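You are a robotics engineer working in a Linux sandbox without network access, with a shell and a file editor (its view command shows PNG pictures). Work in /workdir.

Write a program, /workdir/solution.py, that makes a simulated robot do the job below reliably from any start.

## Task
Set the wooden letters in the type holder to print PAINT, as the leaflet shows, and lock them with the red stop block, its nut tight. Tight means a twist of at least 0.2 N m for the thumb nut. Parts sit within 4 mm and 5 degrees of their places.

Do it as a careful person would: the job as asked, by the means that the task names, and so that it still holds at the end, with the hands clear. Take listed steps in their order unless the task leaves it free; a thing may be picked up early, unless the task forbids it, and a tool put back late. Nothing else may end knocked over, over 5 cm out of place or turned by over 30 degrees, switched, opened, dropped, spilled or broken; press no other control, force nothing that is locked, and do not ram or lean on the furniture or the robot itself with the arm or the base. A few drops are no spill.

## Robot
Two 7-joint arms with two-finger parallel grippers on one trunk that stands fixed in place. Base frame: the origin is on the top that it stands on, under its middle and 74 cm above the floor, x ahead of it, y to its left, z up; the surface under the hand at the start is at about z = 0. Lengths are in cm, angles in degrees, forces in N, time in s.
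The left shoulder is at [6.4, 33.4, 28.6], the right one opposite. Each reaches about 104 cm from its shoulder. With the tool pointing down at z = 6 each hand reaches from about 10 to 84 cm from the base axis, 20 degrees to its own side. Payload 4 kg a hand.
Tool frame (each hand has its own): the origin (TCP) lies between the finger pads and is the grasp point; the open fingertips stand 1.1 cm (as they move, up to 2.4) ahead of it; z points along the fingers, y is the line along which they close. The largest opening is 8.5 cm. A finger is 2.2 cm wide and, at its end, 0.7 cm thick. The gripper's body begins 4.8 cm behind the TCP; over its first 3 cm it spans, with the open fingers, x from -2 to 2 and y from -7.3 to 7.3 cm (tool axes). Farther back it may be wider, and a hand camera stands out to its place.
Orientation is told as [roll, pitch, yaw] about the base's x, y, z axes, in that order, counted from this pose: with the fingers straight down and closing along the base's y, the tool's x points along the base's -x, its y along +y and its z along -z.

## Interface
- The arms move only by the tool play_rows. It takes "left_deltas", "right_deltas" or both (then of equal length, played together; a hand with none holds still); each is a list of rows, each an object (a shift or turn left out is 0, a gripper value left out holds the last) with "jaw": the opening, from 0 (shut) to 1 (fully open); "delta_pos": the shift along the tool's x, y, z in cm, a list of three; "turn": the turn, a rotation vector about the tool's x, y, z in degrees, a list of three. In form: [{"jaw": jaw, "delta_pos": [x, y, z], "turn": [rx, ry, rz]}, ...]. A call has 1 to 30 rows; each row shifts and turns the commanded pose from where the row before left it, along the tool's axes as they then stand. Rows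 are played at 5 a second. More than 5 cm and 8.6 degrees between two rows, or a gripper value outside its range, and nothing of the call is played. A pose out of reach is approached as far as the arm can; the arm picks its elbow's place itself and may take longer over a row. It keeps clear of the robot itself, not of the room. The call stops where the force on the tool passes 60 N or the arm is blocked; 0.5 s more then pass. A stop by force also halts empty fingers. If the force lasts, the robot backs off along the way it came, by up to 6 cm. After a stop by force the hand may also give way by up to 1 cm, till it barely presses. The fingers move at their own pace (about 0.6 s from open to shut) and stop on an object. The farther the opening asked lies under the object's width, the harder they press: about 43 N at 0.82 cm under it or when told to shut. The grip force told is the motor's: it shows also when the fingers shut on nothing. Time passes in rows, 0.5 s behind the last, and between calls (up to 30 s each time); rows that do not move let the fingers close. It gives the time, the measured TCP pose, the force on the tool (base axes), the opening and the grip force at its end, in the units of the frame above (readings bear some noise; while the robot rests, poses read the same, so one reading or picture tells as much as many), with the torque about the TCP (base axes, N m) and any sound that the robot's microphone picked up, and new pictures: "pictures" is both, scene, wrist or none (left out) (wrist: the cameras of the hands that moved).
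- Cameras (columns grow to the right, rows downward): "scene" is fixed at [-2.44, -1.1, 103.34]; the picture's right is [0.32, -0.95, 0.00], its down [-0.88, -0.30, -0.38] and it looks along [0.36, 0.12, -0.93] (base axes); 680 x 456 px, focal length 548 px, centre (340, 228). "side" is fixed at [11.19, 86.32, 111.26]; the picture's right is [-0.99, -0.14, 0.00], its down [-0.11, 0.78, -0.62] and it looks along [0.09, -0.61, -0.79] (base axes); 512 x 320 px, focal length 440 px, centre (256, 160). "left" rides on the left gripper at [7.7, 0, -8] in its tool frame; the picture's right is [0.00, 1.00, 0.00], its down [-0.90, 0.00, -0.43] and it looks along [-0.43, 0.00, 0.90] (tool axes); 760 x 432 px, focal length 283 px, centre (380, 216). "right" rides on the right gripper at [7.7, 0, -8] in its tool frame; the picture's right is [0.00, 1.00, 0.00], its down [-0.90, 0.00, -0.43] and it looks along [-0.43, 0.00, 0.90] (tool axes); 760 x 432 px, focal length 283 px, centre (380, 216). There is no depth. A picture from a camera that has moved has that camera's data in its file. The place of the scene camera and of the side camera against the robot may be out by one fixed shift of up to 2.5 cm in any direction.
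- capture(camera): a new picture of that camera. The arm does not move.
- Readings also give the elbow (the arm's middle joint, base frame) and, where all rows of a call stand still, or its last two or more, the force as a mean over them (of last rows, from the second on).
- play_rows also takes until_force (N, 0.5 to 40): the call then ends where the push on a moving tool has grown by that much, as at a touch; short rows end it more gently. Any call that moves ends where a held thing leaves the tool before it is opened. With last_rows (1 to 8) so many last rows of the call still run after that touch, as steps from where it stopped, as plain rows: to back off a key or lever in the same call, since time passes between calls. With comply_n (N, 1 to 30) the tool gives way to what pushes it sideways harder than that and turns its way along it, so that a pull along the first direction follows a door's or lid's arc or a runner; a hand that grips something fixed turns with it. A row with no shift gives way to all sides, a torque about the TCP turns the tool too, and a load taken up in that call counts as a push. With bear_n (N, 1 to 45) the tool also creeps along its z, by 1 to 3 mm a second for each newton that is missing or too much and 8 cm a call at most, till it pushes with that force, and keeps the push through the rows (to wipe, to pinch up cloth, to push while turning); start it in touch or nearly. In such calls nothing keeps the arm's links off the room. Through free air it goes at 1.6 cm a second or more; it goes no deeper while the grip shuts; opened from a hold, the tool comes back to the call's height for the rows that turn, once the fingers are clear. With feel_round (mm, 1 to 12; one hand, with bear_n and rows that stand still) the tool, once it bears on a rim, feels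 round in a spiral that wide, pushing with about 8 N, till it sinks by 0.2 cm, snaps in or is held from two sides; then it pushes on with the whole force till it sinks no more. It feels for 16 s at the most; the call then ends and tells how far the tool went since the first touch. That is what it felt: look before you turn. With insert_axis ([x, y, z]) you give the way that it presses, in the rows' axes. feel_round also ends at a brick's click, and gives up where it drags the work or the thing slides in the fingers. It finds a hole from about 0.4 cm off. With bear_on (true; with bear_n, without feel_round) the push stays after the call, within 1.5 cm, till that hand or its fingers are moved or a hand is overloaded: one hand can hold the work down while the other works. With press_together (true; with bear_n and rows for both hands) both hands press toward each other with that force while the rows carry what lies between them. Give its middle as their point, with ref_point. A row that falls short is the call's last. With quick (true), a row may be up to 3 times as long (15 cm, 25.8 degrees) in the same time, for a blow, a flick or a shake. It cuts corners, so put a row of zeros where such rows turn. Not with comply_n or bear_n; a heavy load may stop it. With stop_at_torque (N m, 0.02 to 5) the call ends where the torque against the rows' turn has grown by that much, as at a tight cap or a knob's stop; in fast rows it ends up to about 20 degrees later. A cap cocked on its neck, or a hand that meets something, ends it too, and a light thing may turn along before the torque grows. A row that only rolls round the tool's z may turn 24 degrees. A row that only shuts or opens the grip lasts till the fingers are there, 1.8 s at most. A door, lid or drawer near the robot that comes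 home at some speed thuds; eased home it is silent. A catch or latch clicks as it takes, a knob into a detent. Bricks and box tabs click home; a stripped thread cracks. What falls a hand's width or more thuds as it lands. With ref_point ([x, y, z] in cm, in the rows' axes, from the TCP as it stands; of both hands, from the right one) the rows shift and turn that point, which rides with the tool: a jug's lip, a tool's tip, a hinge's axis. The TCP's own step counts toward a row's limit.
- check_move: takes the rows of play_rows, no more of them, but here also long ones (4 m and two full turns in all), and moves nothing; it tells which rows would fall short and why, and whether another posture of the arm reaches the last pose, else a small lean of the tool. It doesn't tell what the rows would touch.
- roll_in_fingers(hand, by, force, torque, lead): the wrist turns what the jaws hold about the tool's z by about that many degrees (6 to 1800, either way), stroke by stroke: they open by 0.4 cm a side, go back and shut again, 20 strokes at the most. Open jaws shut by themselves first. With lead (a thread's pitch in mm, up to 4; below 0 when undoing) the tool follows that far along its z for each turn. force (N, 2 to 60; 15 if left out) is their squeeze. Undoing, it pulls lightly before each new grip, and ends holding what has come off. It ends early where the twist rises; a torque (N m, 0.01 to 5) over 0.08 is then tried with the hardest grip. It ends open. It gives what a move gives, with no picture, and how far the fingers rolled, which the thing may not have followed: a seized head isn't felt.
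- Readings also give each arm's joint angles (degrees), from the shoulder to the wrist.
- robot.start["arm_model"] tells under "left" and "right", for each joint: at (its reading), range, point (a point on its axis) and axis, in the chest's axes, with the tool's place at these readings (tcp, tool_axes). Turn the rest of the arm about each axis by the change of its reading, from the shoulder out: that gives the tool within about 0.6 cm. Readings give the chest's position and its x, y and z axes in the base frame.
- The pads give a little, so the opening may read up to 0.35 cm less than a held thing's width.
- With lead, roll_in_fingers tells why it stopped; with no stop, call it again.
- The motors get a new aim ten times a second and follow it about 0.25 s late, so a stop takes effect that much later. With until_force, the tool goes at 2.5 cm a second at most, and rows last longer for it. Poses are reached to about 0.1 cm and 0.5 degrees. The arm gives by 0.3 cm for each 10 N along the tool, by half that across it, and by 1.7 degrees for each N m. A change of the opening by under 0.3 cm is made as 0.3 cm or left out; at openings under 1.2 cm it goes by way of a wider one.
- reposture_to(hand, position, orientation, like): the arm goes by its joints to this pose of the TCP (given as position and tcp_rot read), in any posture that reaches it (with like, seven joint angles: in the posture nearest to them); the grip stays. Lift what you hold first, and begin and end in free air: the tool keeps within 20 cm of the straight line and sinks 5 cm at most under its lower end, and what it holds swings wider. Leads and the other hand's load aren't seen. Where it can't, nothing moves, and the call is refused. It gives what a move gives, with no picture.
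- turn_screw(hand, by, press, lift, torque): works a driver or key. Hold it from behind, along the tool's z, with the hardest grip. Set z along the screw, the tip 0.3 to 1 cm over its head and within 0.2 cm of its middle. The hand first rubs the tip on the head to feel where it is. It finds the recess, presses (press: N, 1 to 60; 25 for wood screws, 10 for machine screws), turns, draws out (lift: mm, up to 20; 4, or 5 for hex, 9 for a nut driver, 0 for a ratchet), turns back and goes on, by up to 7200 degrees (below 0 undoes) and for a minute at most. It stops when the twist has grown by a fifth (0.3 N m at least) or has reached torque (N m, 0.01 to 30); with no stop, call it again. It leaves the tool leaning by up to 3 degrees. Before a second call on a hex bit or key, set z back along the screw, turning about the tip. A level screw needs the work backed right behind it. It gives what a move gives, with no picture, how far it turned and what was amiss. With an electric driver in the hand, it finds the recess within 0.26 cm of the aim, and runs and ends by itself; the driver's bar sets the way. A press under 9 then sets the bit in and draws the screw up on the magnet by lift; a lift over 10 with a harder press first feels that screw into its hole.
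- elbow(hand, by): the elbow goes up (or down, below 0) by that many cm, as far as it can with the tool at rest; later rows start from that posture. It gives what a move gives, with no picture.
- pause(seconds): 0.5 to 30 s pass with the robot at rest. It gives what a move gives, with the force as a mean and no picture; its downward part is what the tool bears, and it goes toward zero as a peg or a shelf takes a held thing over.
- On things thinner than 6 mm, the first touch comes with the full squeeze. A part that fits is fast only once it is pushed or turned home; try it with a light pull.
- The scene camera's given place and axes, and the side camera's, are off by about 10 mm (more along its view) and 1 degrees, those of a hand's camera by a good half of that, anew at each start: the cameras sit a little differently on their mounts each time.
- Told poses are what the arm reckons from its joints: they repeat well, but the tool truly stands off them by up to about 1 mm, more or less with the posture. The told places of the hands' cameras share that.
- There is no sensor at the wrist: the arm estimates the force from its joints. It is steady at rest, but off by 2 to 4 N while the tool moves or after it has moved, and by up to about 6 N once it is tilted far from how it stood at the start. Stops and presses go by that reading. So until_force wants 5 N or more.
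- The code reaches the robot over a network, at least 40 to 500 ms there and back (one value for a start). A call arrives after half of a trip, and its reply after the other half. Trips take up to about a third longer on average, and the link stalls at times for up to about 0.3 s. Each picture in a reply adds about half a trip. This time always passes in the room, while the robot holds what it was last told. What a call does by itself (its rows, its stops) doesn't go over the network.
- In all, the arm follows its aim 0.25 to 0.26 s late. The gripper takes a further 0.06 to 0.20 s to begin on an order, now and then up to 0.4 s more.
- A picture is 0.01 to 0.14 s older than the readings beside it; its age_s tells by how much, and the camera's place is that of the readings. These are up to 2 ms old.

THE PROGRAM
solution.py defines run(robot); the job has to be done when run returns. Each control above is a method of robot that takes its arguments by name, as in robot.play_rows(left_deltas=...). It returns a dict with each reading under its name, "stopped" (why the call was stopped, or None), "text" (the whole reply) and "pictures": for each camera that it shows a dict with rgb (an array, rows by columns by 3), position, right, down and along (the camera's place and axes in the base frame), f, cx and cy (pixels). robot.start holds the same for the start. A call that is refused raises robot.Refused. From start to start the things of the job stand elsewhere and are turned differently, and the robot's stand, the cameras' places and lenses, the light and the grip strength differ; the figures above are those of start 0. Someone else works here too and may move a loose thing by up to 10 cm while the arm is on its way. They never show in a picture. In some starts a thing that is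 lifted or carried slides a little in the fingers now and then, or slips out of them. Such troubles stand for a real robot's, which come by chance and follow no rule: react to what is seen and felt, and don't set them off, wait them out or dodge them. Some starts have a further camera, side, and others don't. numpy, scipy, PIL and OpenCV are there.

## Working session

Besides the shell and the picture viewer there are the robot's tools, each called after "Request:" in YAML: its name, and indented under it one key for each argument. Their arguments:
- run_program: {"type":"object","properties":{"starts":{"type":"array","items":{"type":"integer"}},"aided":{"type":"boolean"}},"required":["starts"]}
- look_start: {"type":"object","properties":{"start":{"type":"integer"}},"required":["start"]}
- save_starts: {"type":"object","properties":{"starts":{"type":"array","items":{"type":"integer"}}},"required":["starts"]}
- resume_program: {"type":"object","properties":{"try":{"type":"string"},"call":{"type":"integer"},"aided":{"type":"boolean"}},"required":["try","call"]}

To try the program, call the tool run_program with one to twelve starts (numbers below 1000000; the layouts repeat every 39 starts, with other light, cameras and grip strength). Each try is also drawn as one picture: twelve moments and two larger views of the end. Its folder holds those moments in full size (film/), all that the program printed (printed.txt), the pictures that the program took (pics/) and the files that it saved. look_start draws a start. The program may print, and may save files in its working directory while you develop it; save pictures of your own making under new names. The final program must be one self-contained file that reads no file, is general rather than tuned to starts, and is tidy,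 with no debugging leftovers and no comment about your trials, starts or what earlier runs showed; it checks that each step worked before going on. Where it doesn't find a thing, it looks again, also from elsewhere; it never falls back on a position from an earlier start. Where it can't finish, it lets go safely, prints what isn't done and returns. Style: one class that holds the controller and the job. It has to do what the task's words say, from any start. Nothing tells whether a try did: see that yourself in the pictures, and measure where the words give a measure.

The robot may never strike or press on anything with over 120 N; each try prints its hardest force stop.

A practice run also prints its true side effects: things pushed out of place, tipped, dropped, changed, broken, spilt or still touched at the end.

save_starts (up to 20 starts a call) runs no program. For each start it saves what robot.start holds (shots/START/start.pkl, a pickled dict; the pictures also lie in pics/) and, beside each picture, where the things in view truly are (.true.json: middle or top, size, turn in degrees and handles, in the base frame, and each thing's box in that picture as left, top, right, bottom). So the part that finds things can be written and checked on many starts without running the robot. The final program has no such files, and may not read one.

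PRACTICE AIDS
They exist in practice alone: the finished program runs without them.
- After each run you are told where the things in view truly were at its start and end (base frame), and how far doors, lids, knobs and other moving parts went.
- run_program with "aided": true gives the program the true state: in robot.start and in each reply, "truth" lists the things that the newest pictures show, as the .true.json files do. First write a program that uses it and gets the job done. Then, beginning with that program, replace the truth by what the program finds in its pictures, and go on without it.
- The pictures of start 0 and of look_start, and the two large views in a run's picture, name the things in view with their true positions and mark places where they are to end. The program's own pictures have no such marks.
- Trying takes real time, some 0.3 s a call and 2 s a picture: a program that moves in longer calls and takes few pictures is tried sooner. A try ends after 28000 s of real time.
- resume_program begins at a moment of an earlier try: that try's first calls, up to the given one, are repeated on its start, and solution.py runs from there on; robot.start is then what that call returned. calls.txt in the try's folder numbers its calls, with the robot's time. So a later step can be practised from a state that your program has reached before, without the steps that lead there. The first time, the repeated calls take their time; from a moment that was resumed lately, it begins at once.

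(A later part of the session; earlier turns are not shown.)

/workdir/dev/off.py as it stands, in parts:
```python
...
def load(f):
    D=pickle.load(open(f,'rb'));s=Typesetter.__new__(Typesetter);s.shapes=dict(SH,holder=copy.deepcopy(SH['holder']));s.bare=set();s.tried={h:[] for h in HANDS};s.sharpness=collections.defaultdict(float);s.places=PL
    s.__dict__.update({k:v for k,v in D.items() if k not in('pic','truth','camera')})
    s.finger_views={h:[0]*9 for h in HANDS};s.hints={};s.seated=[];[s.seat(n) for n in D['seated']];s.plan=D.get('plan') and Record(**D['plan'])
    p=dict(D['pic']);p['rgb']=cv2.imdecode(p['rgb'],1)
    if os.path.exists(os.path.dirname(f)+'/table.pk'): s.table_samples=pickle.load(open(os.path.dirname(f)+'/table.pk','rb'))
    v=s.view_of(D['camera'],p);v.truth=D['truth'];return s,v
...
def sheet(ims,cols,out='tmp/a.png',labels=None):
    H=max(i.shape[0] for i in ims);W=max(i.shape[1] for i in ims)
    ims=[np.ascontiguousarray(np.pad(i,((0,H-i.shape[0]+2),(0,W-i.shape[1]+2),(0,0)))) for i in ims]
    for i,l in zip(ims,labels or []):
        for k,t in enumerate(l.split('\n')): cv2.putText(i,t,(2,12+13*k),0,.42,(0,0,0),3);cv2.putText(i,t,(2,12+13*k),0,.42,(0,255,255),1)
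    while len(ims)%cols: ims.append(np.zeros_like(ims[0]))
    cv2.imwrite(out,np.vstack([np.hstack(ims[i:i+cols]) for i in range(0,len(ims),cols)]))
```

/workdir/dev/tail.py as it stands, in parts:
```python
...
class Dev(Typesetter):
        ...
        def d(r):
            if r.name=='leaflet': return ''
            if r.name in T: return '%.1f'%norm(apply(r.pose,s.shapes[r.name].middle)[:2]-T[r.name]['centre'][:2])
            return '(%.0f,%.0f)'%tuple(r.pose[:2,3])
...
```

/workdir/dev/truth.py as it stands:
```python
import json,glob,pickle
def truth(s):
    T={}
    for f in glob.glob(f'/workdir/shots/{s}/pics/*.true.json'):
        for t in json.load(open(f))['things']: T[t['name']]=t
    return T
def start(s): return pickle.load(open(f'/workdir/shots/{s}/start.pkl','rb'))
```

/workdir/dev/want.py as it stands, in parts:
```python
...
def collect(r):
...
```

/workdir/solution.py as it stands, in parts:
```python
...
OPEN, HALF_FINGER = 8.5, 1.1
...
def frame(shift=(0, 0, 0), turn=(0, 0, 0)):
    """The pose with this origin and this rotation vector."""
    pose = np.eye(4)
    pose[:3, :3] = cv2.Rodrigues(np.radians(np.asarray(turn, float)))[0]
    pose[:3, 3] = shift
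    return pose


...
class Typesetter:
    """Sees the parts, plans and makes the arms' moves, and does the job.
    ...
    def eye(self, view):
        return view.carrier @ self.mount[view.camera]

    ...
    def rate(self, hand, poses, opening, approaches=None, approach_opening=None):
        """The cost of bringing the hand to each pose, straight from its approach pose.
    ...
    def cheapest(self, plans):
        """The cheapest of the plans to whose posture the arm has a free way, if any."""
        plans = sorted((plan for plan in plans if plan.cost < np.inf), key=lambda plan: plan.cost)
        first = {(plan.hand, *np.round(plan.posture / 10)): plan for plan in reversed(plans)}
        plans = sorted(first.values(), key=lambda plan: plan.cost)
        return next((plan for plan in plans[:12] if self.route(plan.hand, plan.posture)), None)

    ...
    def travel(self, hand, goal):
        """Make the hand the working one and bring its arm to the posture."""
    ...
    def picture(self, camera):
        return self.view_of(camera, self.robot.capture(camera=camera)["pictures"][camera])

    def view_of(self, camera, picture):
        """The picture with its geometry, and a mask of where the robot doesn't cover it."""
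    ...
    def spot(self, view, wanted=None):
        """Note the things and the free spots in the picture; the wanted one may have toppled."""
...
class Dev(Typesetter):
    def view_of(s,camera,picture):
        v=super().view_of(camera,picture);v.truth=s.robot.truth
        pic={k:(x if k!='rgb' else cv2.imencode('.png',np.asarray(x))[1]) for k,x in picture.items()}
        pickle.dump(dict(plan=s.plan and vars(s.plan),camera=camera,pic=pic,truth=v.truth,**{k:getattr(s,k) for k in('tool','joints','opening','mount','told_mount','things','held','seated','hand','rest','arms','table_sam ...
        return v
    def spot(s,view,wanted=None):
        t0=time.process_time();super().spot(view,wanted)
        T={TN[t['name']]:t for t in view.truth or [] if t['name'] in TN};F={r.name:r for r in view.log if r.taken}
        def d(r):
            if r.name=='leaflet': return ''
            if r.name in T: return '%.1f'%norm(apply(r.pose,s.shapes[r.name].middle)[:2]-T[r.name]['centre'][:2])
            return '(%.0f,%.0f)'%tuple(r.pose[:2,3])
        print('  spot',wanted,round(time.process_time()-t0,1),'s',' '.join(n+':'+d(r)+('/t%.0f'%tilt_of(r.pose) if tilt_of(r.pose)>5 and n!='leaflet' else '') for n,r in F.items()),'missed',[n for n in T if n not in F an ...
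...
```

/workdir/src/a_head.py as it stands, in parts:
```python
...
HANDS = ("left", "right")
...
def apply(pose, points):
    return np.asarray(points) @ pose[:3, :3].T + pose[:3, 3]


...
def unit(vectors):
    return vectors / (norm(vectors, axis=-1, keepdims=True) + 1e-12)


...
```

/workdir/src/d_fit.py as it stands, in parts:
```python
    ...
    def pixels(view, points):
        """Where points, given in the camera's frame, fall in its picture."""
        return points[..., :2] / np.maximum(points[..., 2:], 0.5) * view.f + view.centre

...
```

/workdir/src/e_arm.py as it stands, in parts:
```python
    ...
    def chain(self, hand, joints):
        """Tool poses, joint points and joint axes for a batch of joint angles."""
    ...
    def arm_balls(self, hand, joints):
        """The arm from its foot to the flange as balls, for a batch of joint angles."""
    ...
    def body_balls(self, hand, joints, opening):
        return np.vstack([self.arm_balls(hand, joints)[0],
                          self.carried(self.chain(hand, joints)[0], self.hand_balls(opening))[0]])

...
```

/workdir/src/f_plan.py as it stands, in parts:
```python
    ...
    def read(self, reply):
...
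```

View /workdir/runs/017_start21/film.png

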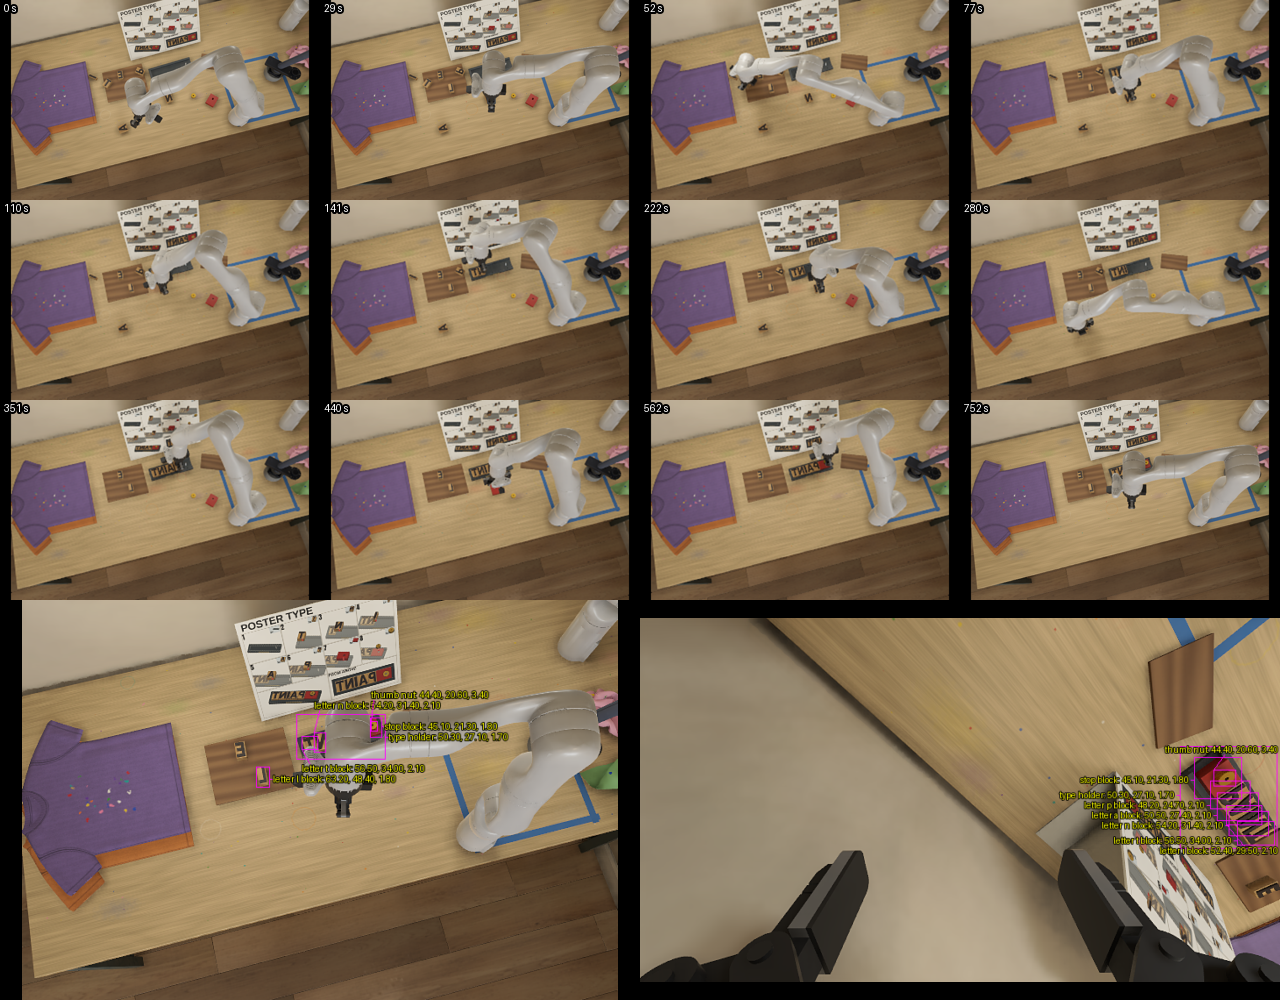

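```bash
cd /workdir && grep -E '^#.* r [0-9]' runs/017_start21/log.txt | sed -E 's/ +/ /g;s/, /,/g' | cut -c1-140; cat > tmp/t.py <<'E'
exec(open('dev/off.py').read())
import re
s,v=load(sorted(g for g in glob.glob('runs/017_start21/v*') if os.path.basename(g)[1:4]<='134')[-1])
P=s.things['leaflet'];b=np.cross((0,0,1),P[:3,0]);print(P[:3,3],b, [ (t['name'],t['centre'],t['yaw']) for t in truth(21).values() if 'leaf' in t['name']])
print('holder to leaflet',(P[:3,3]-s.things['holder'][:3,3])@b)
for j in [start(21)['right_joint angles'],s.joints['right'],[-73,-28,-58,98,-26,94,-123],[-67,-24,-57,99,-24,93,-123],[-62,-22,-56,99,-23,93,-121]]:
    B=s.body_balls('right',np.array(j,float),8.5);d=(B[:,:3]-P[:3,3])@b+B[:,3];i=d.argmax();print(np.round(j),d.max().round(1),i,B[i],'hand',d[27:].max().round(1), 'joints',(s.chain('right',np.array(j,float))[1][0]-P[:3,3])@b)
for f in sorted(glob.glob('runs/017_start21/v*'))[:14]:
    D=pickle.load(open(f,'rb'));L=D['things'].get('leaflet');print(f[-14:],None if L is None else (L[:3,3],np.degrees(np.arctan2(L[1,0],L[0,0])).round(1),D['sharpness']['leaflet']),[ (t['centre'],t['yaw']) for t in D['truth'] if 'leaf' in t['name']])
E
python tmp/t.py; python - <<'E'
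import cv2,glob,numpy as np
F=sorted(glob.glob('/workdir/shots/21/pics/*.png'));print(F)
I=[cv2.resize(cv2.imread(f),(680,400)) for f in F]
while len(I)<4:I.append(I[0]*0)
cv2.imwrite('/workdir/tmp/a.png',np.vstack([np.hstack(I[:2]),np.hstack(I[2:])]))
E
```

```text
#3 survey/rise/glide r 17.7 [36.35,-25.69,36.06] [0.1,-0.1,0.0] F [3.1,-1.7,0.4] w 8.53 
#135 approach/travel/swing r 369.8 [31.69,-21.01,38.37] [-1.3,-3.9,42.0] F [2.8,-1.1,0.3] w 8.53 [-73,-28,-58,98,-26,94,-123] the right wris
#136 approach/travel/swing r 372.1 [31.4,-20.71,38.34] [-0.6,-3.7,43.0] F [3.1,0.0,0.7] w 8.53 [-72,-26,-58,98,-25,94,-124] the right wrist 
#137 approach/travel/swing r 374.8 [30.94,-20.41,38.3] [-0.1,-4.2,46.0] F [0.8,-1.0,1.3] w 8.53 [-69,-26,-57,98,-25,93,-122] the right wrist
#138 approach/travel/swing r 376.8 [30.35,-20.19,38.26] [1.0,-3.9,47.4] F [2.9,-0.3,0.5] w 8.53 [-67,-24,-57,99,-24,93,-123] the right wrist
#139 approach/travel/swing r 379.4 [30.0,-20.02,38.25] [1.5,-4.4,50.4] F [4.4,-0.1,0.0] w 8.53 [-65,-23,-56,99,-24,93,-120] the right wrist 
#140 approach/travel/swing r 383.4 [29.53,-19.55,38.24] [2.5,-4.6,51.8] F [2.0,-2.8,-0.3] w 8.53 [-62,-22,-56,99,-23,93,-121] the right wris
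#141 travel/travel/swing r 390.1 [36.37,-25.71,36.13] [-0.2,-0.1,-0.1] F [1.5,1.6,-0.1] w 8.53 [-101,-34,-68,95,-31,98,-147] hardest press o
[58.43 18.65  0.56] [ 0.73 -0.68  0.  ] []
holder to leaflet 11.693116083754376
[-105.  -38.  -78.  112.  -38.   80. -142.] 19.9 23 [ 36.32 -25.75  55.34   6.  ] hand 19.8 joints [ -3.46  -3.94 -10.63 -16.86   3.49  13.89  13.85]
[-101.  -33.  -68.   95.  -31.   97. -148.] 19.9 23 [ 36.33 -25.81  66.96   6.  ] hand 19.9 joints [ -3.46  -3.92 -10.54 -16.67   3.6   13.93  13.9 ]
[ -73  -28  -58   98  -26   94 -123] 14.4 71 [ 36.08 -25.28  42.62   1.  ] hand 14.4 joints [ -3.46  -3.74 -12.58 -21.35  -3.26   6.06   6.52]
[ -67  -24  -57   99  -24   93 -123] 13.6 73 [ 35.2  -24.83  44.93   1.2 ] hand 13.6 joints [ -3.46  -3.69 -11.74 -19.85  -2.51   6.45   6.15]
[ -62  -22  -56   99  -23   93 -121] 12.6 83 [ 34.06 -24.54  44.92   1.2 ] hand 12.6 joints [ -3.46  -3.64 -11.29 -19.07  -2.56   6.     5.28]
/v000_left.pkl (array([55.96, 18.21,  3.3 ]), np.float64(-132.8), np.float64(3.845626453481898)) []
v000_right.pkl (array([55.96, 18.21,  3.3 ]), np.float64(-132.8), np.float64(3.845626453481898)) []
v000_scene.pkl None []
/v000_side.pkl (array([55.96, 18.21,  3.3 ]), np.float64(-132.8), np.float64(3.845626453481898)) []
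/v002_left.pkl (array([55.96, 18.21,  3.3 ]), np.float64(-132.8), np.float64(3.845626453481898)) []
v004_right.pkl (array([58.16, 18.81,  0.55]), np.float64(-132.6), np.float64(4.382594159154416)) []
v006_scene.pkl (array([58.16, 18.81,  0.55]), np.float64(-132.6), np.float64(4.382594159154416)) []
/v008_left.pkl (array([58.16, 18.81,  0.55]), np.float64(-132.6), np.float64(4.382594159154416)) [([65.5, 12.2, 13.3], -133.0)]
/v010_left.pkl (array([58.43, 18.65,  0.56]), np.float64(-132.7), np.float64(6.88074341674363)) [([65.5, 12.2, 13.3], -133.0)]
/v013_left.pkl (array([58.43, 18.65,  0.56]), np.float64(-132.7), np.float64(6.88074341674363)) [([65.5, 12.2, 13.3], -133.0)]
/v019_left.pkl (array([58.43, 18.65,  0.56]), np.float64(-132.7), np.float64(6.88074341674363)) [([65.5, 12.2, 13.3], -133.0)]
/v021_left.pkl (array([58.43, 18.65,  0.56]), np.float64(-132.7), np.float64(6.88074341674363)) [([65.5, 12.2, 13.3], -133.0)]
/v027_left.pkl (array([58.43, 18.65,  0.56]), np.float64(-132.7), np.float64(6.88074341674363)) [([65.5, 12.2, 13.3], -133.0)]
/v030_left.pkl (array([58.43, 18.65,  0.56]), np.float64(-132.7), np.float64(6.88074341674363)) [([65.5, 12.2, 13.3], -133.0)]
['/workdir/shots/21/pics/000_left.png', '/workdir/shots/21/pics/000_right.png', '/workdir/shots/21/pics/000_scene.png', '/workdir/shots/21/pics/000_side.png']
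```

View /workdir/tmp/a.png

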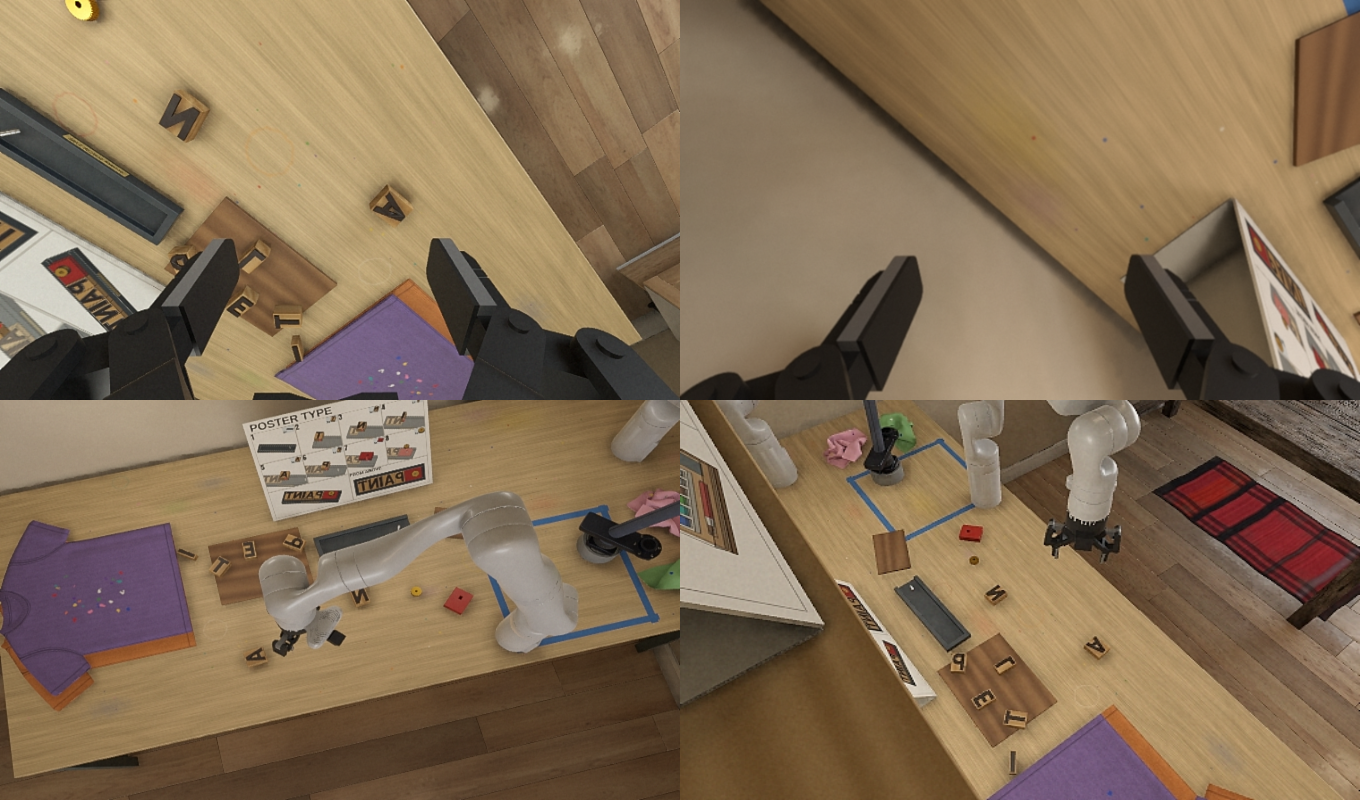

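```bash
cd /workdir && cat src/[a-z]_*.py > solution.py && cat >> solution.py <<'E'
def run(robot):
    import pickle
    s=Typesetter(robot)
    for c,p in robot.start['pictures'].items(): s.spot(s.view_of(c,p))
    k=0
    for h,at,yaw in (('left',(25,60,55),-15),('left',(25,25,62),-25),('left',(25,25,38),0),('right',(25,-35,55),10)):
        poses=[frame(at,(0,0,yaw))@frame(turn=(0,p,0))@frame(turn=(0,0,r)) for p,r in ((60,180),(110,0),(70,180),(100,0))]
        c,P=s.rate(h,poses,OPEN);print(c)
        pl=s.cheapest([Record(cost=a,hand=h,posture=b) for a,b in zip(c,P)])
        if not pl: continue
        s.travel(h,pl.posture);v=s.picture(h);k+=1
        pickle.dump((v.rgb.astype(np.uint8),s.eye(v),v.f,v.centre),open(f'w{k}.pkl','wb'))
    print(s.things['leaflet'][:3,3])
E
```

```text
(no output)
```

Request:
run_program:
  starts: [0]
  aided: true

```text
start 0: the program ran to its end; ended at 21 s after 4 calls; force stops 0; side effects: none; picture: runs/018_start0/film.png
truly, at the start (base frame, cm): type holder middle [34.5, 4.6, 1.7], turned -104.0 degrees; letter t block middle [46.1, 42.5, 1.5], turned -28.0 degrees; letter n block middle [15.4, 38.0, 1.2], turned -170.0 degrees; letter i block middle [39.0, 23.8, 1.8], turned 49.0 degrees; letter a block middle [51.1, 33.9, 1.2], turned -105.0 degrees; letter p block middle [20.9, 19.9, 1.2], turned -178.0 degrees; stop block middle [35.2, -31.1, 1.5], turned -105.0 degrees; thumb nut middle [44.1, -15.4, 0.7], turned -163.0 degrees; poster type leaflet middle [58.9, 4.9, 13.3], turned -89.0 degrees; letter e block middle [39.4, 33.1, 1.8], turned -93.0 degrees; letter board middle [35.0, 31.5, 0.3], turned -90.0 degrees; letter l block middle [30.5, 28.9, 1.8], turned -92.0 degrees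; stop block board middle [34.3, -24.7, 0.3], turned -81.0 degrees; purple painting shirt middle [37.0, 74.1, 0.6], its own corners (two of the hem, then the upper outer ends) [[20.3, 51.0, 0.8], [53.6, 51.0, 0.3], [62.1, 85.5, 0.3], [11.8, 85.5, 0.8]], the middle of its top edge [37.0, 94.4, 0.6], 100% lying open
truly, at the end (base frame, cm): type holder middle [34.5, 4.6, 1.7], turned -104.0 degrees; letter t block middle [46.1, 42.5, 1.5], turned -28.0 degrees; letter n block middle [15.4, 38.0, 1.2], turned -170.0 degrees; letter i block middle [39.0, 23.8, 1.8], turned 49.0 degrees; letter a block middle [51.1, 33.9, 1.2], turned -105.0 degrees; letter p block middle [20.9, 19.9, 1.2], turned -178.0 degrees; stop block middle [35.2, -31.1, 1.5], turned -105.0 degrees; thumb nut middle [44.1, -15.4, 0.7], turned -163.0 degrees; poster type leaflet middle [58.9, 4.9, 13.3], turned -89.0 degrees; stop block board middle [34.3, -24.7, 0.3], turned -81.0 degrees; letter l block middle [30.5, 28.9, 1.8], turned -92.0 degrees; letter e block middle [39.4, 33.1, 1.8], turned -93.0 degrees; letter board middle [35.0, 31.5, 0.3], turned -90.0 degrees
[474.82324666 360.48981123 464.67868096 371.63786702]
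[inf inf inf inf]
[inf inf inf inf]
[inf inf inf inf]
[49.25287218  4.80186301  0.51562274]
```

```bash
cd /workdir && cat > tmp/t.py <<'E'
exec(open('dev/off.py').read())
sheet([pickle.load(open(f,'rb'))[0][...,::-1] for f in sorted(glob.glob('runs/018_start0/w*'))],2)
E
python tmp/t.py
```

```text
(no output)
```

View /workdir/tmp/a.png

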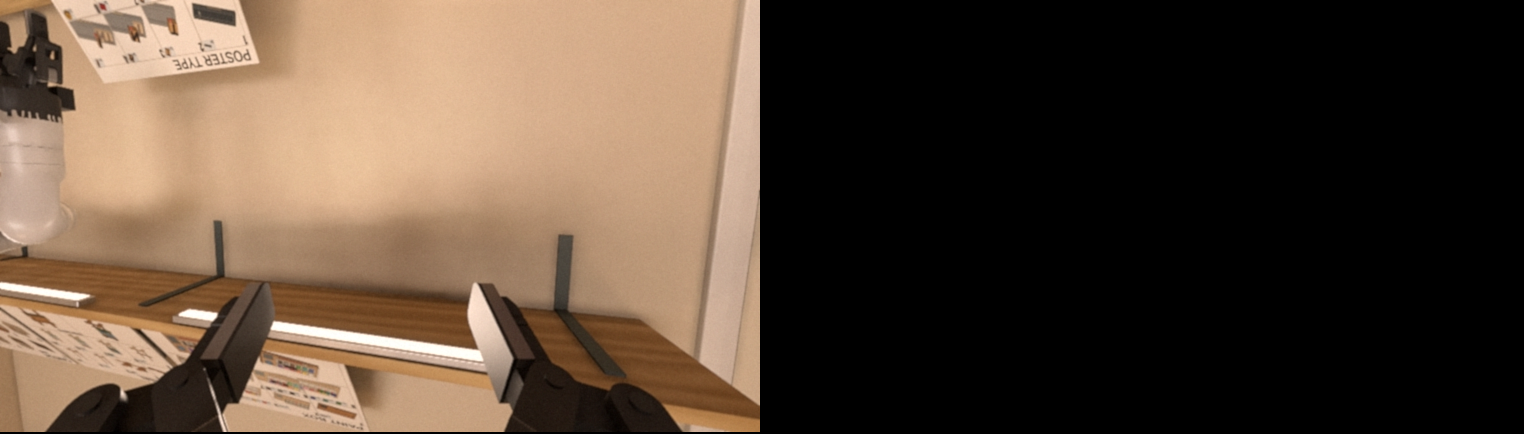

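```bash
cd /workdir && cat > tmp/t.py <<'E'
exec(open('dev/off.py').read())
# wall from start 21 right picture
d=start(21);s=Typesetter(Record(start=d));v=s.view_of('right',d['pictures']['right']);E=s.eye(v)
def hit(E,f,c,px,n,val):
    r=E[:3,:3]@np.r_[np.array(px)-c,f];return E[:3,3]+r*(val-E[:3,3]@n)/(r@n)
n=np.array([1,-1,0])/2**.5
for px in ((760-680,0),(1120-680,330)):
    p=hit(E,v.f,v.centre,(px[0]*760/680,px[1]*432/400),(0,0,1),0);print('table edge 21',p,p@n,'board',np.array([68.2,47,0])@n,'leaflet foot',np.array([58.43,18.65,0])@n)
for j in [[-73,-28,-58,98,-26,94,-123],[-62,-22,-56,99,-23,93,-121],[-101,-34,-68,95,-31,98,-147]]:
    B=s.arm_balls('right',np.array(j,float))[0];print(np.c_[B[:,:3]@n-np.array([68.2,47,0])@n+35,B[:,2:]][14:].round().astype(int).tolist())
_,E,f,c=pickle.load(open('runs/018_start0/w1.pkl','rb'));print(E[:3,3])
for W in (75,78):
    a=hit(E,f,c,(640,319),(1,0,0),W);print('W',W,'back',a,hit(E,f,c,(222,276),(1,0,0),W),'bracket foot',hit(E,f,c,(565,236),(1,0,0),W),'front',hit(E,f,c,(759,414),(0,0,1),a[2]),hit(E,f,c,(100,311),(0,0,1),a[2]),'lamp',hit(E,f,c,(185,311),(0,0,1),a[2]-1.2))
for k in range(39):
    try: T={t['name']:t for t in truth(k).values()};d=start(k)
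    except Exception as e: print(k,'-');continue
    g=lambda n:T[n]['centre'][0] if n in T else np.nan
    print(k,g('letter board'),round(g('poster type leaflet')-9.65-g('letter board')+35,1),T.get('poster type leaflet',{}).get('yaw'),[round(d[h+'_position'][0]-g('letter board')+35) for h in HANDS],[round(d[h+'_position'][2]) for h in HANDS],round(max(t['centre'][0] for n,t in T.items() if 'block' in n or 'nut' in n)-g('letter board')+35),end=' | ')
E
python tmp/t.py
```

```text
table edge 21 [ 22.72 -51.73   0.  ] 52.64566331369806 board 14.990663761154808 leaflet foot 28.128707755600857
table edge 21 [70.02 -7.59  0.  ] 54.87908830460317 board 14.990663761154808 leaflet foot 28.128707755600857
[[33, 57, 5], [31, 61, 5], [29, 65, 7], [33, 66, 5], [37, 67, 5], [41, 67, 5], [45, 68, 5], [48, 68, 5], [52, 69, 5], [56, 69, 6], [56, 65, 4], [56, 61, 4], [56, 57, 4]]
[[35, 59, 5], [34, 63, 5], [32, 67, 7], [35, 68, 5], [39, 68, 5], [42, 68, 5], [46, 68, 5], [49, 69, 5], [53, 69, 5], [56, 69, 6], [56, 65, 4], [56, 61, 4], [56, 57, 4]]
[[36, 55, 5], [35, 59, 5], [33, 63, 7], [38, 64, 5], [42, 64, 5], [46, 65, 5], [51, 65, 5], [55, 66, 5], [59, 67, 5], [64, 67, 6], [64, 63, 4], [64, 59, 4], [64, 55, 4]]
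[14.8  63.04 49.92]
W 75 back [75.   96.44 73.96] [75.    3.58 73.88] bracket foot [75.   83.41 59.2 ] front [52.12 95.05 73.96] [51.5  -2.32 73.96] lamp [53.74 15.87 72.76]
W 78 back [78.   98.1  75.16] [78.    0.62 75.07] bracket foot [78.   84.43 59.66] front [53.98 96.64 75.16] [53.33 -5.57 75.16] lamp [55.79 13.4  73.96]
0 35.0 49.2 -89.0 [43, 46] [28, 25] 51 | 1 35.5 48.8 -89.0 [44, 49] [29, 25] 46 | 2 35.0 51.9 -89.0 [49, 43] [26, 32] 47 | 3 25.0 50.1 -92.0 [54, 56] [30, 27] 56 | 4 30.5 47.6 -89.0 [49, 54] [33, 29] 55 | 5 25.0 51.8 -91.0 [58, 56] [24, 25] 45 | 6 25.0 50.6 -93.0 [47, 58] [34, 25] 50 | 7 34.5 48.6 -86.0 [45, 46] [28, 29] 53 | 8 35.0 49.5 -88.0 [42, 50] [29, 27] 49 | 9 35.0 48.1 -89.0 [38, 40] [25, 31] 50 | 10 35.0 50.2 -92.0 [45, 45] [24, 33] 48 | 11 30.0 49.6 -88.0 [48, 43] [32, 31] 50 | 12 25.0 50.2 -89.0 [47, 51] [27, 29] 52 | 13 24.4 50.8 -90.0 [55, 48] [26, 32] 50 | 14 34.7 49.9 -89.0 [39, 46] [30, 30] 55 | 15 35.3 50.7 -89.0 [46, 53] [25, 26] 46 | 16 30.0 50.4 -94.0 [54, 42] [30, 33] 44 | 17 35.0 49.9 -94.0 [43, 37] [26, 30] 56 | 18 35.0 48.4 -90.0 [44, 41] [27, 35] 59 | 19 35.3 50.1 -92.0 [43, 49] [31, 30] 44 | 20 24.5 51.1 -92.0 [50, 53] [33, 30] 45 | 21 68.2 nan None [12, 3] [26, 24] 52 | 22 35.0 50.4 -89.0 [54, 44] [29, 25] 56 | 23 25.0 51.1 -91.0 [57, 52] [27, 33] 53 | 24 35.0 47.9 -93.0 [45, 36] [32, 34] 46 | 25 35.0 48.6 -88.0 [42, 43] [28, 33] 44 | 26 30.0 49.9 -90.0 [46, 49] [32, 33] 55 | 27 30.4 50.0 -94.0 [49, 52] [29, 34] 51 | 28 24.7 49.2 -90.0 [52, 54] [34, 34] 59 | 29 35.0 50.1 -89.0 [38, 46] [25, 29] 47 | 30 35.0 50.1 -90.0 [60, 56] [24, 24] 51 | 31 35.0 48.9 -88.0 [43, 42] [26, 34] 57 | 32 34.0 52.6 -90.0 [44, 51] [26, 28] 47 | 33 24.7 50.7 -90.0 [54, 54] [27, 33] 53 | 34 35.0 50.2 -86.0 [43, 44] [28, 34] 50 | 35 35.0 48.5 -93.0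 [45, 44] [34, 35] 55 | 36 35.0 50.5 -92.0 [48, 49] [32, 31] 55 | 37 35.6 50.6 -89.0 [44, 45] [32, 32] 53 | 38 35.0 50.8 -91.0 [50, 42] [30, 33] 45 | 
```

```bash
cd /workdir; grep -l 'leant\|hardest press' runs/*/log.txt; grep -B7 -m2 'Setback' runs/017_start24/log.txt | sed -E 's/ +/ /g;s/, /,/g' | cut -c1-150; echo; grep -B16 'Setback: the I' runs/017_start18/log.txt | sed -E 's/ +/ /g;s/, /,/g' | cut -c1-150; grep '  holder' runs/017_start18/log.txt | awk -F'[][]' '{printf "%s | ",$2}';echo; grep -B8 'Setback: the nut' runs/017_start20/log.txt | sed -E 's/ +/ /g;s/, /,/g' | cut -c1-220; grep -B2 'Setback: stopped' runs/017_start20/log.txt | sed -E 's/ +/ /g;s/, /,/g' | cut -c1-140
```

```text
runs/017_start21/log.txt
 plan T 0.3 s ('right',605,np.float64(4.8),False)
#20 straddle/set_jaws r 65.0 [16.33,27.6,12.17] [0.1,-11.1,-150.8] F [0.0,-0.7,1.5] w 5.72 
#21 straddle/glide r 66.3 [15.5,27.37,6.53] [0.1,-12.7,-150.8] F [-0.8,-0.1,1.9] w 5.72 
#22 straddle/picture right
 close T 0.85 [14.71 26.84 0.12] 0.0 [ 0.09 -0.01 0.13] [ 0. -1. 0.1]
#23 straddle/glide r 67.3 [15.32,27.0,5.67] [-0.2,-11.9,-151.2] F [-0.3,-1.1,1.2] w 5.72 
#24 straddle/glide r 69.7 [15.12,26.97,4.63] [-0.1,-12.0,-151.2] F [0.2,0.1,1.1] w 5.72 
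Setback: the fingers met something above the T
--
 plan T 0.3 s ('right',759,np.float64(4.8),False)
#29 straddle/set_jaws r 77.2 [16.54,27.88,12.25] [-0.2,-12.0,-150.7] F [-0.9,-0.1,1.4] w 5.72 
#30 straddle/glide r 78.7 [15.45,27.26,6.52] [0.7,-13.0,-150.9] F [0.6,0.2,1.9] w 5.72 
#31 straddle/picture right
 close T 0.88 [14.63 26.79 0.01] 0.0 [-0.01 0.03 -0.06] [ 0.5 -0.8 -0.3]
#32 straddle/glide r 79.7 [15.27,27.0,5.64] [-0.1,-12.0,-151.3] F [0.1,-0.9,1.1] w 5.72 
#33 straddle/glide r 82.2 [15.17,27.01,5.02] [0.0,-12.1,-151.3] F [0.0,-1.3,1.2] w 5.72 
Setback: the fingers met something above the T

#75 carry/travel/swing l 232.4 [58.94,25.95,36.93] [-8.1,11.4,-171.0] F [-0.5,0.4,0.6] w 4.96 [19,25,7,65,9,83,-22] 
#76 carry/travel/swing l 236.7 [35.05,-4.58,8.43] [0.0,0.1,89.9] F [-0.5,0.6,1.4] w 4.96 [53,37,1,98,-1,44,39] 
#77 lower/aim/picture left
 held I 0.45 [ 0.05 -0. -0.01] [-0. 8.4 0. ]
 holder 0.93 [-0.23 -0.03 -0.03] [ 0.2 -0. 0.1]
#78 insert/lower/glide l 241.5 [35.03,-4.8,5.43] [0.0,-8.7,90.1] F [-1.1,-2.5,1.8] w 4.86 
#79 lower/aim/picture left
 held I 0.49 [-0.02 -0. 0.23] [ 0. -10.9 -0. ]
 holder 0.83 [-0.04 -0.02 0.09] [-0.2 -0.1 -0.2]
#80 insert/glide l 245.9 [35.03,-4.43,5.38] [-0.4,2.4,89.7] F [-1.7,-4.5,6.8] w 4.83 
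#81 insert/glide l 248.8 [35.08,-4.39,4.2] [0.0,2.9,89.8] F [-2.4,-6.5,4.7] w 4.8 
#82 insert/glide l 252.8 [35.03,-3.29,4.19] [0.1,3.0,90.0] F [-0.2,-9.9,2.8] w 4.8 
#83 insert/release/set_jaws l 255.0 [35.04,-3.25,4.17] [0.2,3.0,90.0] F [-1.4,0.0,0.0] w 5.73 
#84 release/withdraw/glide l 256.9 [35.0,-2.33,11.01] [0.0,2.5,90.0] F [-1.7,2.1,-0.2] w 5.73 
#85 sits/picture left
 holder 0.35 [-0.25 0.04 -0.09] [0.2 0.1 0.6]
Setback: the I doesn't sit in its place
 0.07 -0.12  0.03 | -0.01 -0.01 -0.01 | -0.01 -0.   -0.01 | -0.04  0.05 -0.07 | 0.05 0.   0.01 | -0.02  0.01 -0.02 | -0.23 -0.03 -0.03 | -0.04 -0.02  0.09 | -0.25  0.04 -0.09 | -0.15  0.   -0.08 | -0.06 -0.02  0.02 | -0.16  0.06  0.01 | -0.16  0.06 -0.06 | -0.02 -0.04  0.03 |  0.03  0.07 -0.03 | -0.05  0.15 -0.   |  0.07 -0.02  0.08 | -0.04  0.02 -0.08 | -0.12  0.04 -0.06 | -0.02 -0.01  0.02 |  0.04  0.01 -0.02 | 0.01 0.04 0.03 | 0.01 0.   0.01 |  0.17 -0.01 -0.01 | -0.04 -0.02 -0.02 | -0.06  0.23  0.01 | -0.   -0.01 -0.01 |  0.02 -0.07  0.04 | 
 sits nut 0.93 [ 0.12 -0.01 -0.13] [0. 0.1 0. ]
#207 tighten l 665.0 [23.75,-12.28,6.23] [-2.1,-0.6,-89.6] F [-1.7,0.7,-0.4] w 3.84 [34,58,-61,95,55,61,158] fingers rolled: 900.0 | strokes: 6
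#208 tighten/sits/picture left
 holder 0.82 [ 0.02 -0. 0.02] [ 0. 0. -0.1]
 sits nut 0.91 [ 0.11 -0.01 -0.36] [0. 0.1 0. ]
#209 tighten l 706.6 [23.69,-12.36,6.58] [0.9,2.4,41.0] F [-2.2,0.0,-0.1] w 0.0 [48,45,-32,96,27,47,49] fingers rolled: 229.0 | strokes: 3 | stopped: the grip shut on nothing
#210 tighten/release/set_jaws l 708.3 [23.7,-12.37,6.57] [0.9,2.4,41.0] F [-2.0,0.1,-0.4] w 3.29 
#211 release/withdraw/glide l 710.2 [24.04,-12.26,13.56] [0.8,2.4,40.9] F [-2.1,0.5,-0.8] w 3.29 
Setback: the nut didn't come tight
#125 take/rise/glide l 322.9 [40.07,27.8,8.72] [0.1,0.1,135.6] F [-0.4,1.1,-1.2] w 4.8 
#126 carry/travel/swing l 326.1 [37.35,8.99,8.74] [0.0,0.0,113.1] F [-1.0,2.5,-0.3] w 4.0 [37,30,-1,114,0,36,29] stopped (left hand): the he
Setback: stopped (left hand): the held thing left the tool; the commanded pose is now the measured one
--
#140 take/rise/glide l 369.5 [38.28,11.06,9.06] [-0.2,11.9,114.3] F [-1.8,1.5,-2.5] w 4.56 
#141 carry/travel/swing l 371.0 [38.27,11.04,9.06] [-0.2,11.9,114.3] F [-1.9,1.4,-2.4] w 3.92 [21,26,-10,124,-8,20,43] stopped (left hand): 
Setback: stopped (left hand): the held thing left the tool; the commanded pose is now the measured one
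```

```bash
cd /workdir && awk '/sits stop/{p=1} p' runs/017_start27/log.txt | sed -E 's/ +/ /g;s/, /,/g;s/missed.*//;s/F \[[^]]*\]//' | grep -v 'straddle/set_jaws\|picture' | head -70 | cut -c1-130
```

```text
 sits stop 0.91 [ 0.05 -0.06 -0. ] [-0. -0.1 0. ]
 plan nut 1.3 s ('left',378,np.float64(2.6),False)
#163 approach/travel/swing l 516.5 [19.13,-21.26,11.88] [1.3,0.7,109.9]  w 5.73 [75,43,0,79,-1,57,-5] 
#164 approach/set_jaws l 518.0 [19.13,-21.26,11.91] [1.4,0.8,109.9]  w 8.51 
 spot nut 0.9 s nut:0.1 
 plan nut 1.3 s ('left',330,np.float64(2.6),False)
#167 straddle/glide l 526.3 [18.82,-21.39,5.96] [0.4,0.5,100.2]  w 3.47 
 close nut 0.9 [ 18.86 -21.38 -0.14] 0.0 [-0.04 0.02 -0.05] [0.1 0.2 0. ]
#169 straddle/glide l 528.3 [18.93,-21.46,5.04] [-0.4,-0.3,99.7]  w 3.47 
#170 straddle/glide l 531.5 [18.84,-21.39,2.69] [-0.2,0.2,100.2]  w 3.47 
#171 take/set_jaws l 533.5 [18.84,-21.39,2.71] [-0.2,0.2,100.2]  w 2.6 
#172 take/rise/glide l 535.6 [18.8,-21.37,8.23] [-0.2,0.2,100.2]  w 1.68 stopped in row 4 (left hand): the held thing left the too
Setback: the nut isn't properly in the fingers
#173 recover/release/set_jaws l 537.1 [18.8,-21.38,8.24] [-0.2,0.2,100.2]  w 3.29 
#174 release/withdraw/glide l 539.1 [18.77,-21.33,15.24] [-0.2,0.3,100.3]  w 3.29 
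#175 look_at/travel/swing l 543.0 [19.11,-18.14,18.74] [-0.2,25.7,90.4]  w 3.29 [65,23,-8,108,-10,24,26] 
 spot nut 0.7 s leaflet: nut:0.2/t180 
 plan nut 8.1 s ('left',771,np.float64(2.6),[16.0,-6.0,1.6])
#177 approach/travel/swing l 569.3 [16.72,-11.69,9.96] [0.2,40.3,110.0]  w 3.29 [91,31,13,141,-2,-31,-10] 
#178 approach/set_jaws l 571.2 [16.73,-11.71,9.96] [0.2,40.3,110.0]  w 8.51 
 spot nut 0.9 s nut:0.1/t180 
 plan nut 6.4 s ('left',815,np.float64(2.6),[16.0,-6.0,1.6])
#180 approach/travel/swing l 587.1 [21.06,-12.53,6.49] [20.6,8.3,174.1]  w 8.51 [69,33,-2,122,-17,3,-46] 
#181 approach/travel/swing l 590.5 [22.0,-14.25,11.43] [0.1,-21.7,-129.9]  w 8.51 [48,36,-16,103,-18,36,-96] 
 spot nut 0.8 s nut:0.2/t178 
 plan nut 7.0 s ('left',790,np.float64(2.6),[16.0,-6.0,1.6])
#184 straddle/glide l 605.4 [21.03,-17.31,5.88] [-0.5,-19.8,-160.0]  w 3.56 
 close nut 0.9 [ 18.99 -17.85 1.43] 178.0 [-0.09 -0.1 -0.11] [-0.1 0.5 -0. ]
#186 straddle/glide l 607.4 [20.91,-17.23,5.11] [-0.5,-19.8,-159.9]  w 3.56 
#187 straddle/glide l 610.4 [20.12,-17.42,2.93] [0.0,-20.1,-160.0]  w 3.56 
#188 take/set_jaws l 612.2 [20.24,-17.5,3.33] [0.2,-20.1,-160.0]  w 1.63 
Setback: the nut isn't properly in the fingers
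#189 recover/release/set_jaws l 614.0 [20.24,-17.49,3.35] [0.2,-20.2,-160.0]  w 3.31 
#190 release/withdraw/glide l 616.0 [22.42,-16.55,9.57] [-0.4,-20.3,-159.8]  w 3.31 
#191 look_at/travel/swing l 620.4 [16.98,-15.46,18.69] [-0.2,25.7,135.5]  w 3.31 [99,22,14,110,23,31,-60] 
 spot nut 1.2 s leaflet: holder:(28,-5) nut:(19,-18) 
 plan nut 1.3 s ('left',446,np.float64(2.6),False)
#193 approach/travel/swing l 626.7 [18.92,-18.01,11.87] [0.0,0.0,180.0]  w 3.31 [76,40,0,85,0,55,-75] 
#194 approach/set_jaws l 628.3 [18.93,-18.0,11.9] [0.0,0.0,179.9]  w 8.49 
 spot nut 0.9 s holder:(28,-5) nut:(19,-18)/t180 
 plan nut 8.1 s ('left',777,np.float64(2.6),[16.0,-6.0,1.6])
#196 approach/travel/swing l 642.2 [23.62,-18.01,11.21] [-0.1,-22.5,-180.0]  w 8.49 [55,50,-9,71,-13,71,-56] 
 spot nut 0.9 s nut:(19,-18)/t179 
 plan nut 6.3 s ('left',822,np.float64(2.6),[16.0,-6.0,1.6])
#198 approach/travel/swing l 655.6 [20.06,-22.33,11.24] [-1.1,-21.4,110.3]  w 8.49 [75,64,-2,39,0,98,-6] 
 spot nut 0.9 s nut:(19,-18)/t178 
 plan nut 6.7 s ('left',763,np.float64(2.6),[16.0,-6.0,1.6])
#200 approach/travel/swing l 668.7 [23.41,-18.39,11.27] [1.9,-21.2,169.2]  w 8.49 [58,51,-7,69,-13,73,-47] 
 spot nut 0.7 s nut:(19,-18)/t179 
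 plan nut 6.2 s ('left',752,np.float64(2.6),[16.0,-6.0,1.6])
#203 straddle/glide l 681.0 [20.77,-19.1,5.83] [-1.0,-20.9,150.6]  w 3.52 
 close nut 0.75 [ 18.8 -17.91 1.36] 178.2 [-0.07 -0.06 -0.08] [ 0.6 0.6 -0. ]
#205 straddle/glide l 683.2 [20.61,-18.9,5.02] [0.1,-20.6,149.8]  w 3.52 
#206 straddle/glide l 686.1 [19.88,-18.41,2.89] [0.3,-20.0,149.7]  w 3.52 
#207 take/set_jaws l 687.7 [19.93,-18.49,3.05] [0.5,-19.9,149.7]  w 2.53 
#208 take/rise/glide l 689.5 [19.87,-18.42,8.39] [0.4,-19.9,149.7]  w 2.53 
#209 carry/travel/swing l 694.8 [18.88,-11.82,11.99] [40.7,5.5,101.5]  w 2.53 [26,52,-42,93,-9,55,29] 
#210 carry/travel/swing l 699.3 [16.93,-5.08,22.71] [0.0,55.4,44.8]  w 2.53 [-11,51,-73,120,-13,35,95] 
#211 carry/travel/swing l 701.4 [16.98,-5.03,7.76] [-0.2,55.3,44.6]  w 2.48 [-4,70,-58,123,-2,18,104] 
#212 put_down/glide l 706.2 [16.89,-5.08,3.08] [-0.1,55.3,44.7]  w 2.48 
#213 put_down/release/set_jaws l 707.6 [16.87,-5.08,3.09] [-0.1,55.3,44.7]  w 3.36 
#214 release/withdraw/glide l 709.6 [21.02,-1.02,7.11] [-0.2,55.3,44.6]  w 3.36 
 plan nut 26.2 s ('left',657,np.float64(2.5999999999999996),[16.0,-6.0,1.3])
#215 approach/travel/swing l 740.9 [21.08,-1.03,13.16] [-0.2,55.2,44.7]  w 3.36 [-14,62,-63,120,-4,32,104] 
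#216 approach/travel/swing l 743.8 [16.97,-0.31,6.08] [13.5,25.6,47.2]  w 3.36 [23,44,-37,118,-5,34,86] 
#217 approach/travel/swing l 746.9 [16.51,-5.46,11.9] [0.1,9.1,44.6]  w 3.36 [62,25,-8,115,-9,36,73] 
#218 approach/set_jaws l 748.5 [16.52,-5.44,11.85] [0.1,9.1,44.6]  w 8.51 
 spot nut 0.7 s holder:0.0 
#220 look_at/travel/swing l 753.7 [18.44,-3.92,18.67] [0.0,25.3,45.4]  w 8.51 [36,19,-19,116,-28,45,100] 
 spot nut 1.0 s holder:0.0 
```

```bash
cd /workdir && python - <<'E'
exec(open('dev/want.py').read().split("if __name__")[0])
B=set(glob.glob('cases/*'))
for k in (27,20,23): collect(f'runs/017_start{k}')
print(sorted(set(glob.glob('cases/*'))-B))
E
ALL=1 python dev/want.py cases/017s27*nut* cases/017s27*I.pkl cases/017s23*nut*
```

```text
['cases/017s20_104_P.pkl', 'cases/017s20_118_P.pkl', 'cases/017s20_130_P.pkl', 'cases/017s20_133_P.pkl', 'cases/017s20_145_P.pkl', 'cases/017s20_148_P.pkl', 'cases/017s20_15_T.pkl', 'cases/017s20_168_stop.pkl', 'cases/017s20_189_nut.pkl', 'cases/017s20_191_nut.pkl', 'cases/017s20_214_nut.pkl', 'cases/017s20_21_T.pkl', 'cases/017s20_42_N.pkl', 'cases/017s20_63_I.pkl', 'cases/017s20_6_holder.pkl', 'cases/017s20_83_A.pkl', 'cases/017s23_101_A.pkl', 'cases/017s23_121_P.pkl', 'cases/017s23_142_stop.pkl', 'cases/017s23_151_stop.pkl', 'cases/017s23_15_T.pkl', 'cases/017s23_171_nut.pkl', 'cases/017s23_174_nut.pkl', 'cases/017s23_192_nut.pkl', 'cases/017s23_35_N.pkl', 'cases/017s23_40_N.pkl', 'cases/017s23_64_I.pkl', 'cases/017s23_6_holder.pkl', 'cases/017s23_81_I.pkl', 'cases/017s27_102_A.pkl', 'cases/017s27_122_P.pkl', 'cases/017s27_145_stop.pkl', 'cases/017s27_15_T.pkl', 'cases/017s27_165_nut.pkl', 'cases/017s27_176_nut.pkl', 'cases/017s27_179_nut.pkl', 'cases/017s27_182_nut.pkl', 'cases/017s27_219_nut.pkl', 'cases/017s27_221_nut.pkl',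 'cases/017s27_260_nut.pkl', 'cases/017s27_262_nut.pkl', 'cases/017s27_36_N.pkl', 'cases/017s27_57_I.pkl', 'cases/017s27_62_I.pkl', 'cases/017s27_6_holder.pkl', 'cases/017s27_82_I.pkl']
Counter({'ok': 9, 'rej': 4, 'WRONG': 1}) dt 1.1274750075714286 3.7083611860000003
```

View /workdir/tmp/a.png

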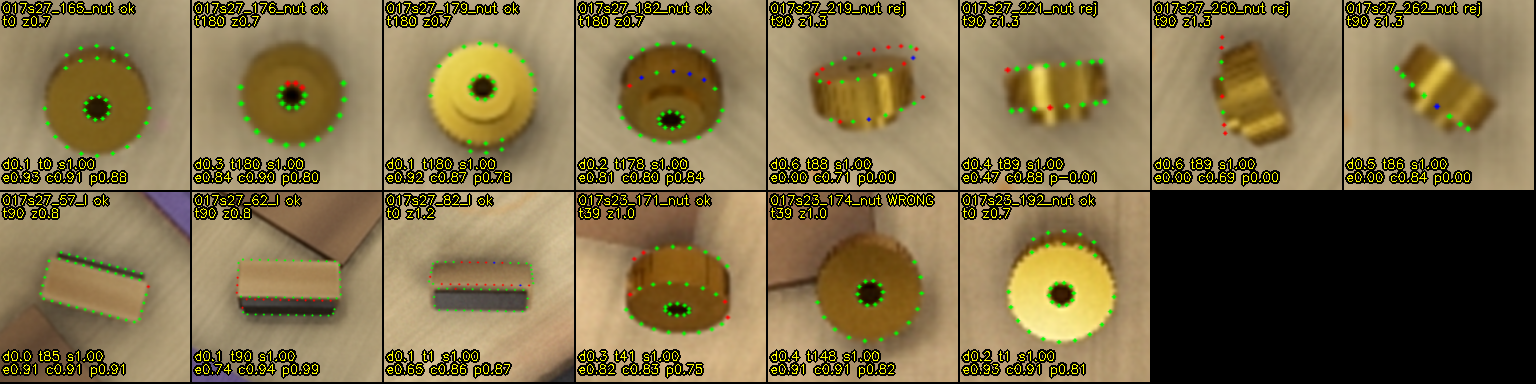

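```bash
cd /workdir && cat > tmp/t.py <<'E'
exec(open('dev/off.py').read())
ims=[];L=[];C=[]
for f in sorted(glob.glob('runs/017_start27/v*left.pkl')+glob.glob('runs/017_start27/v*right.pkl')):
    n=int(os.path.basename(f)[1:4])
    if n<177: continue
    D=pickle.load(open(f,'rb'));t=[t for t in D['truth'] if t['name']=='thumb nut']
    if not t or D['held']: continue
    t=t[0];d=np.array(D['pic']['position'])-t['centre'];C.append((norm(d),f,t,unit(d)))
C.sort(key=lambda c:c[0]);U=[]
for d,f,t,u in C:
    if any(u@w>.985 and tt==t['tilt'] for w,tt in U): continue
    U.append((u,t['tilt']))
    s,v=load(f);e=s.eye(v);c=s.pixels(v,apply(inv(e),t['centre']));h=v.f/d*2.1
    M=np.array([[300/(2*h),0,150-c[0]*150/h],[0,150/h,150-c[1]*150/h]])
    ims.append(cv2.warpAffine(v.rgb.astype(np.uint8)[...,::-1],M,(300,300),flags=cv2.INTER_CUBIC));L.append(f"{f[-12:]} t{t['tilt']} y{t['yaw']}\nd{d:.0f} {u}")
    if len(ims)==10: break
print(t);sheet(ims,5,labels=L)
E
python tmp/t.py
```

```text
{'name': 'thumb nut', 'centre': [15.7, -6.1, 1.3], 'size': [2.6, 2.6, 1.4], 'yaw': -38.0, 'tilt': 90, 'foot_top_z': [-0.5, 3.1]}
```

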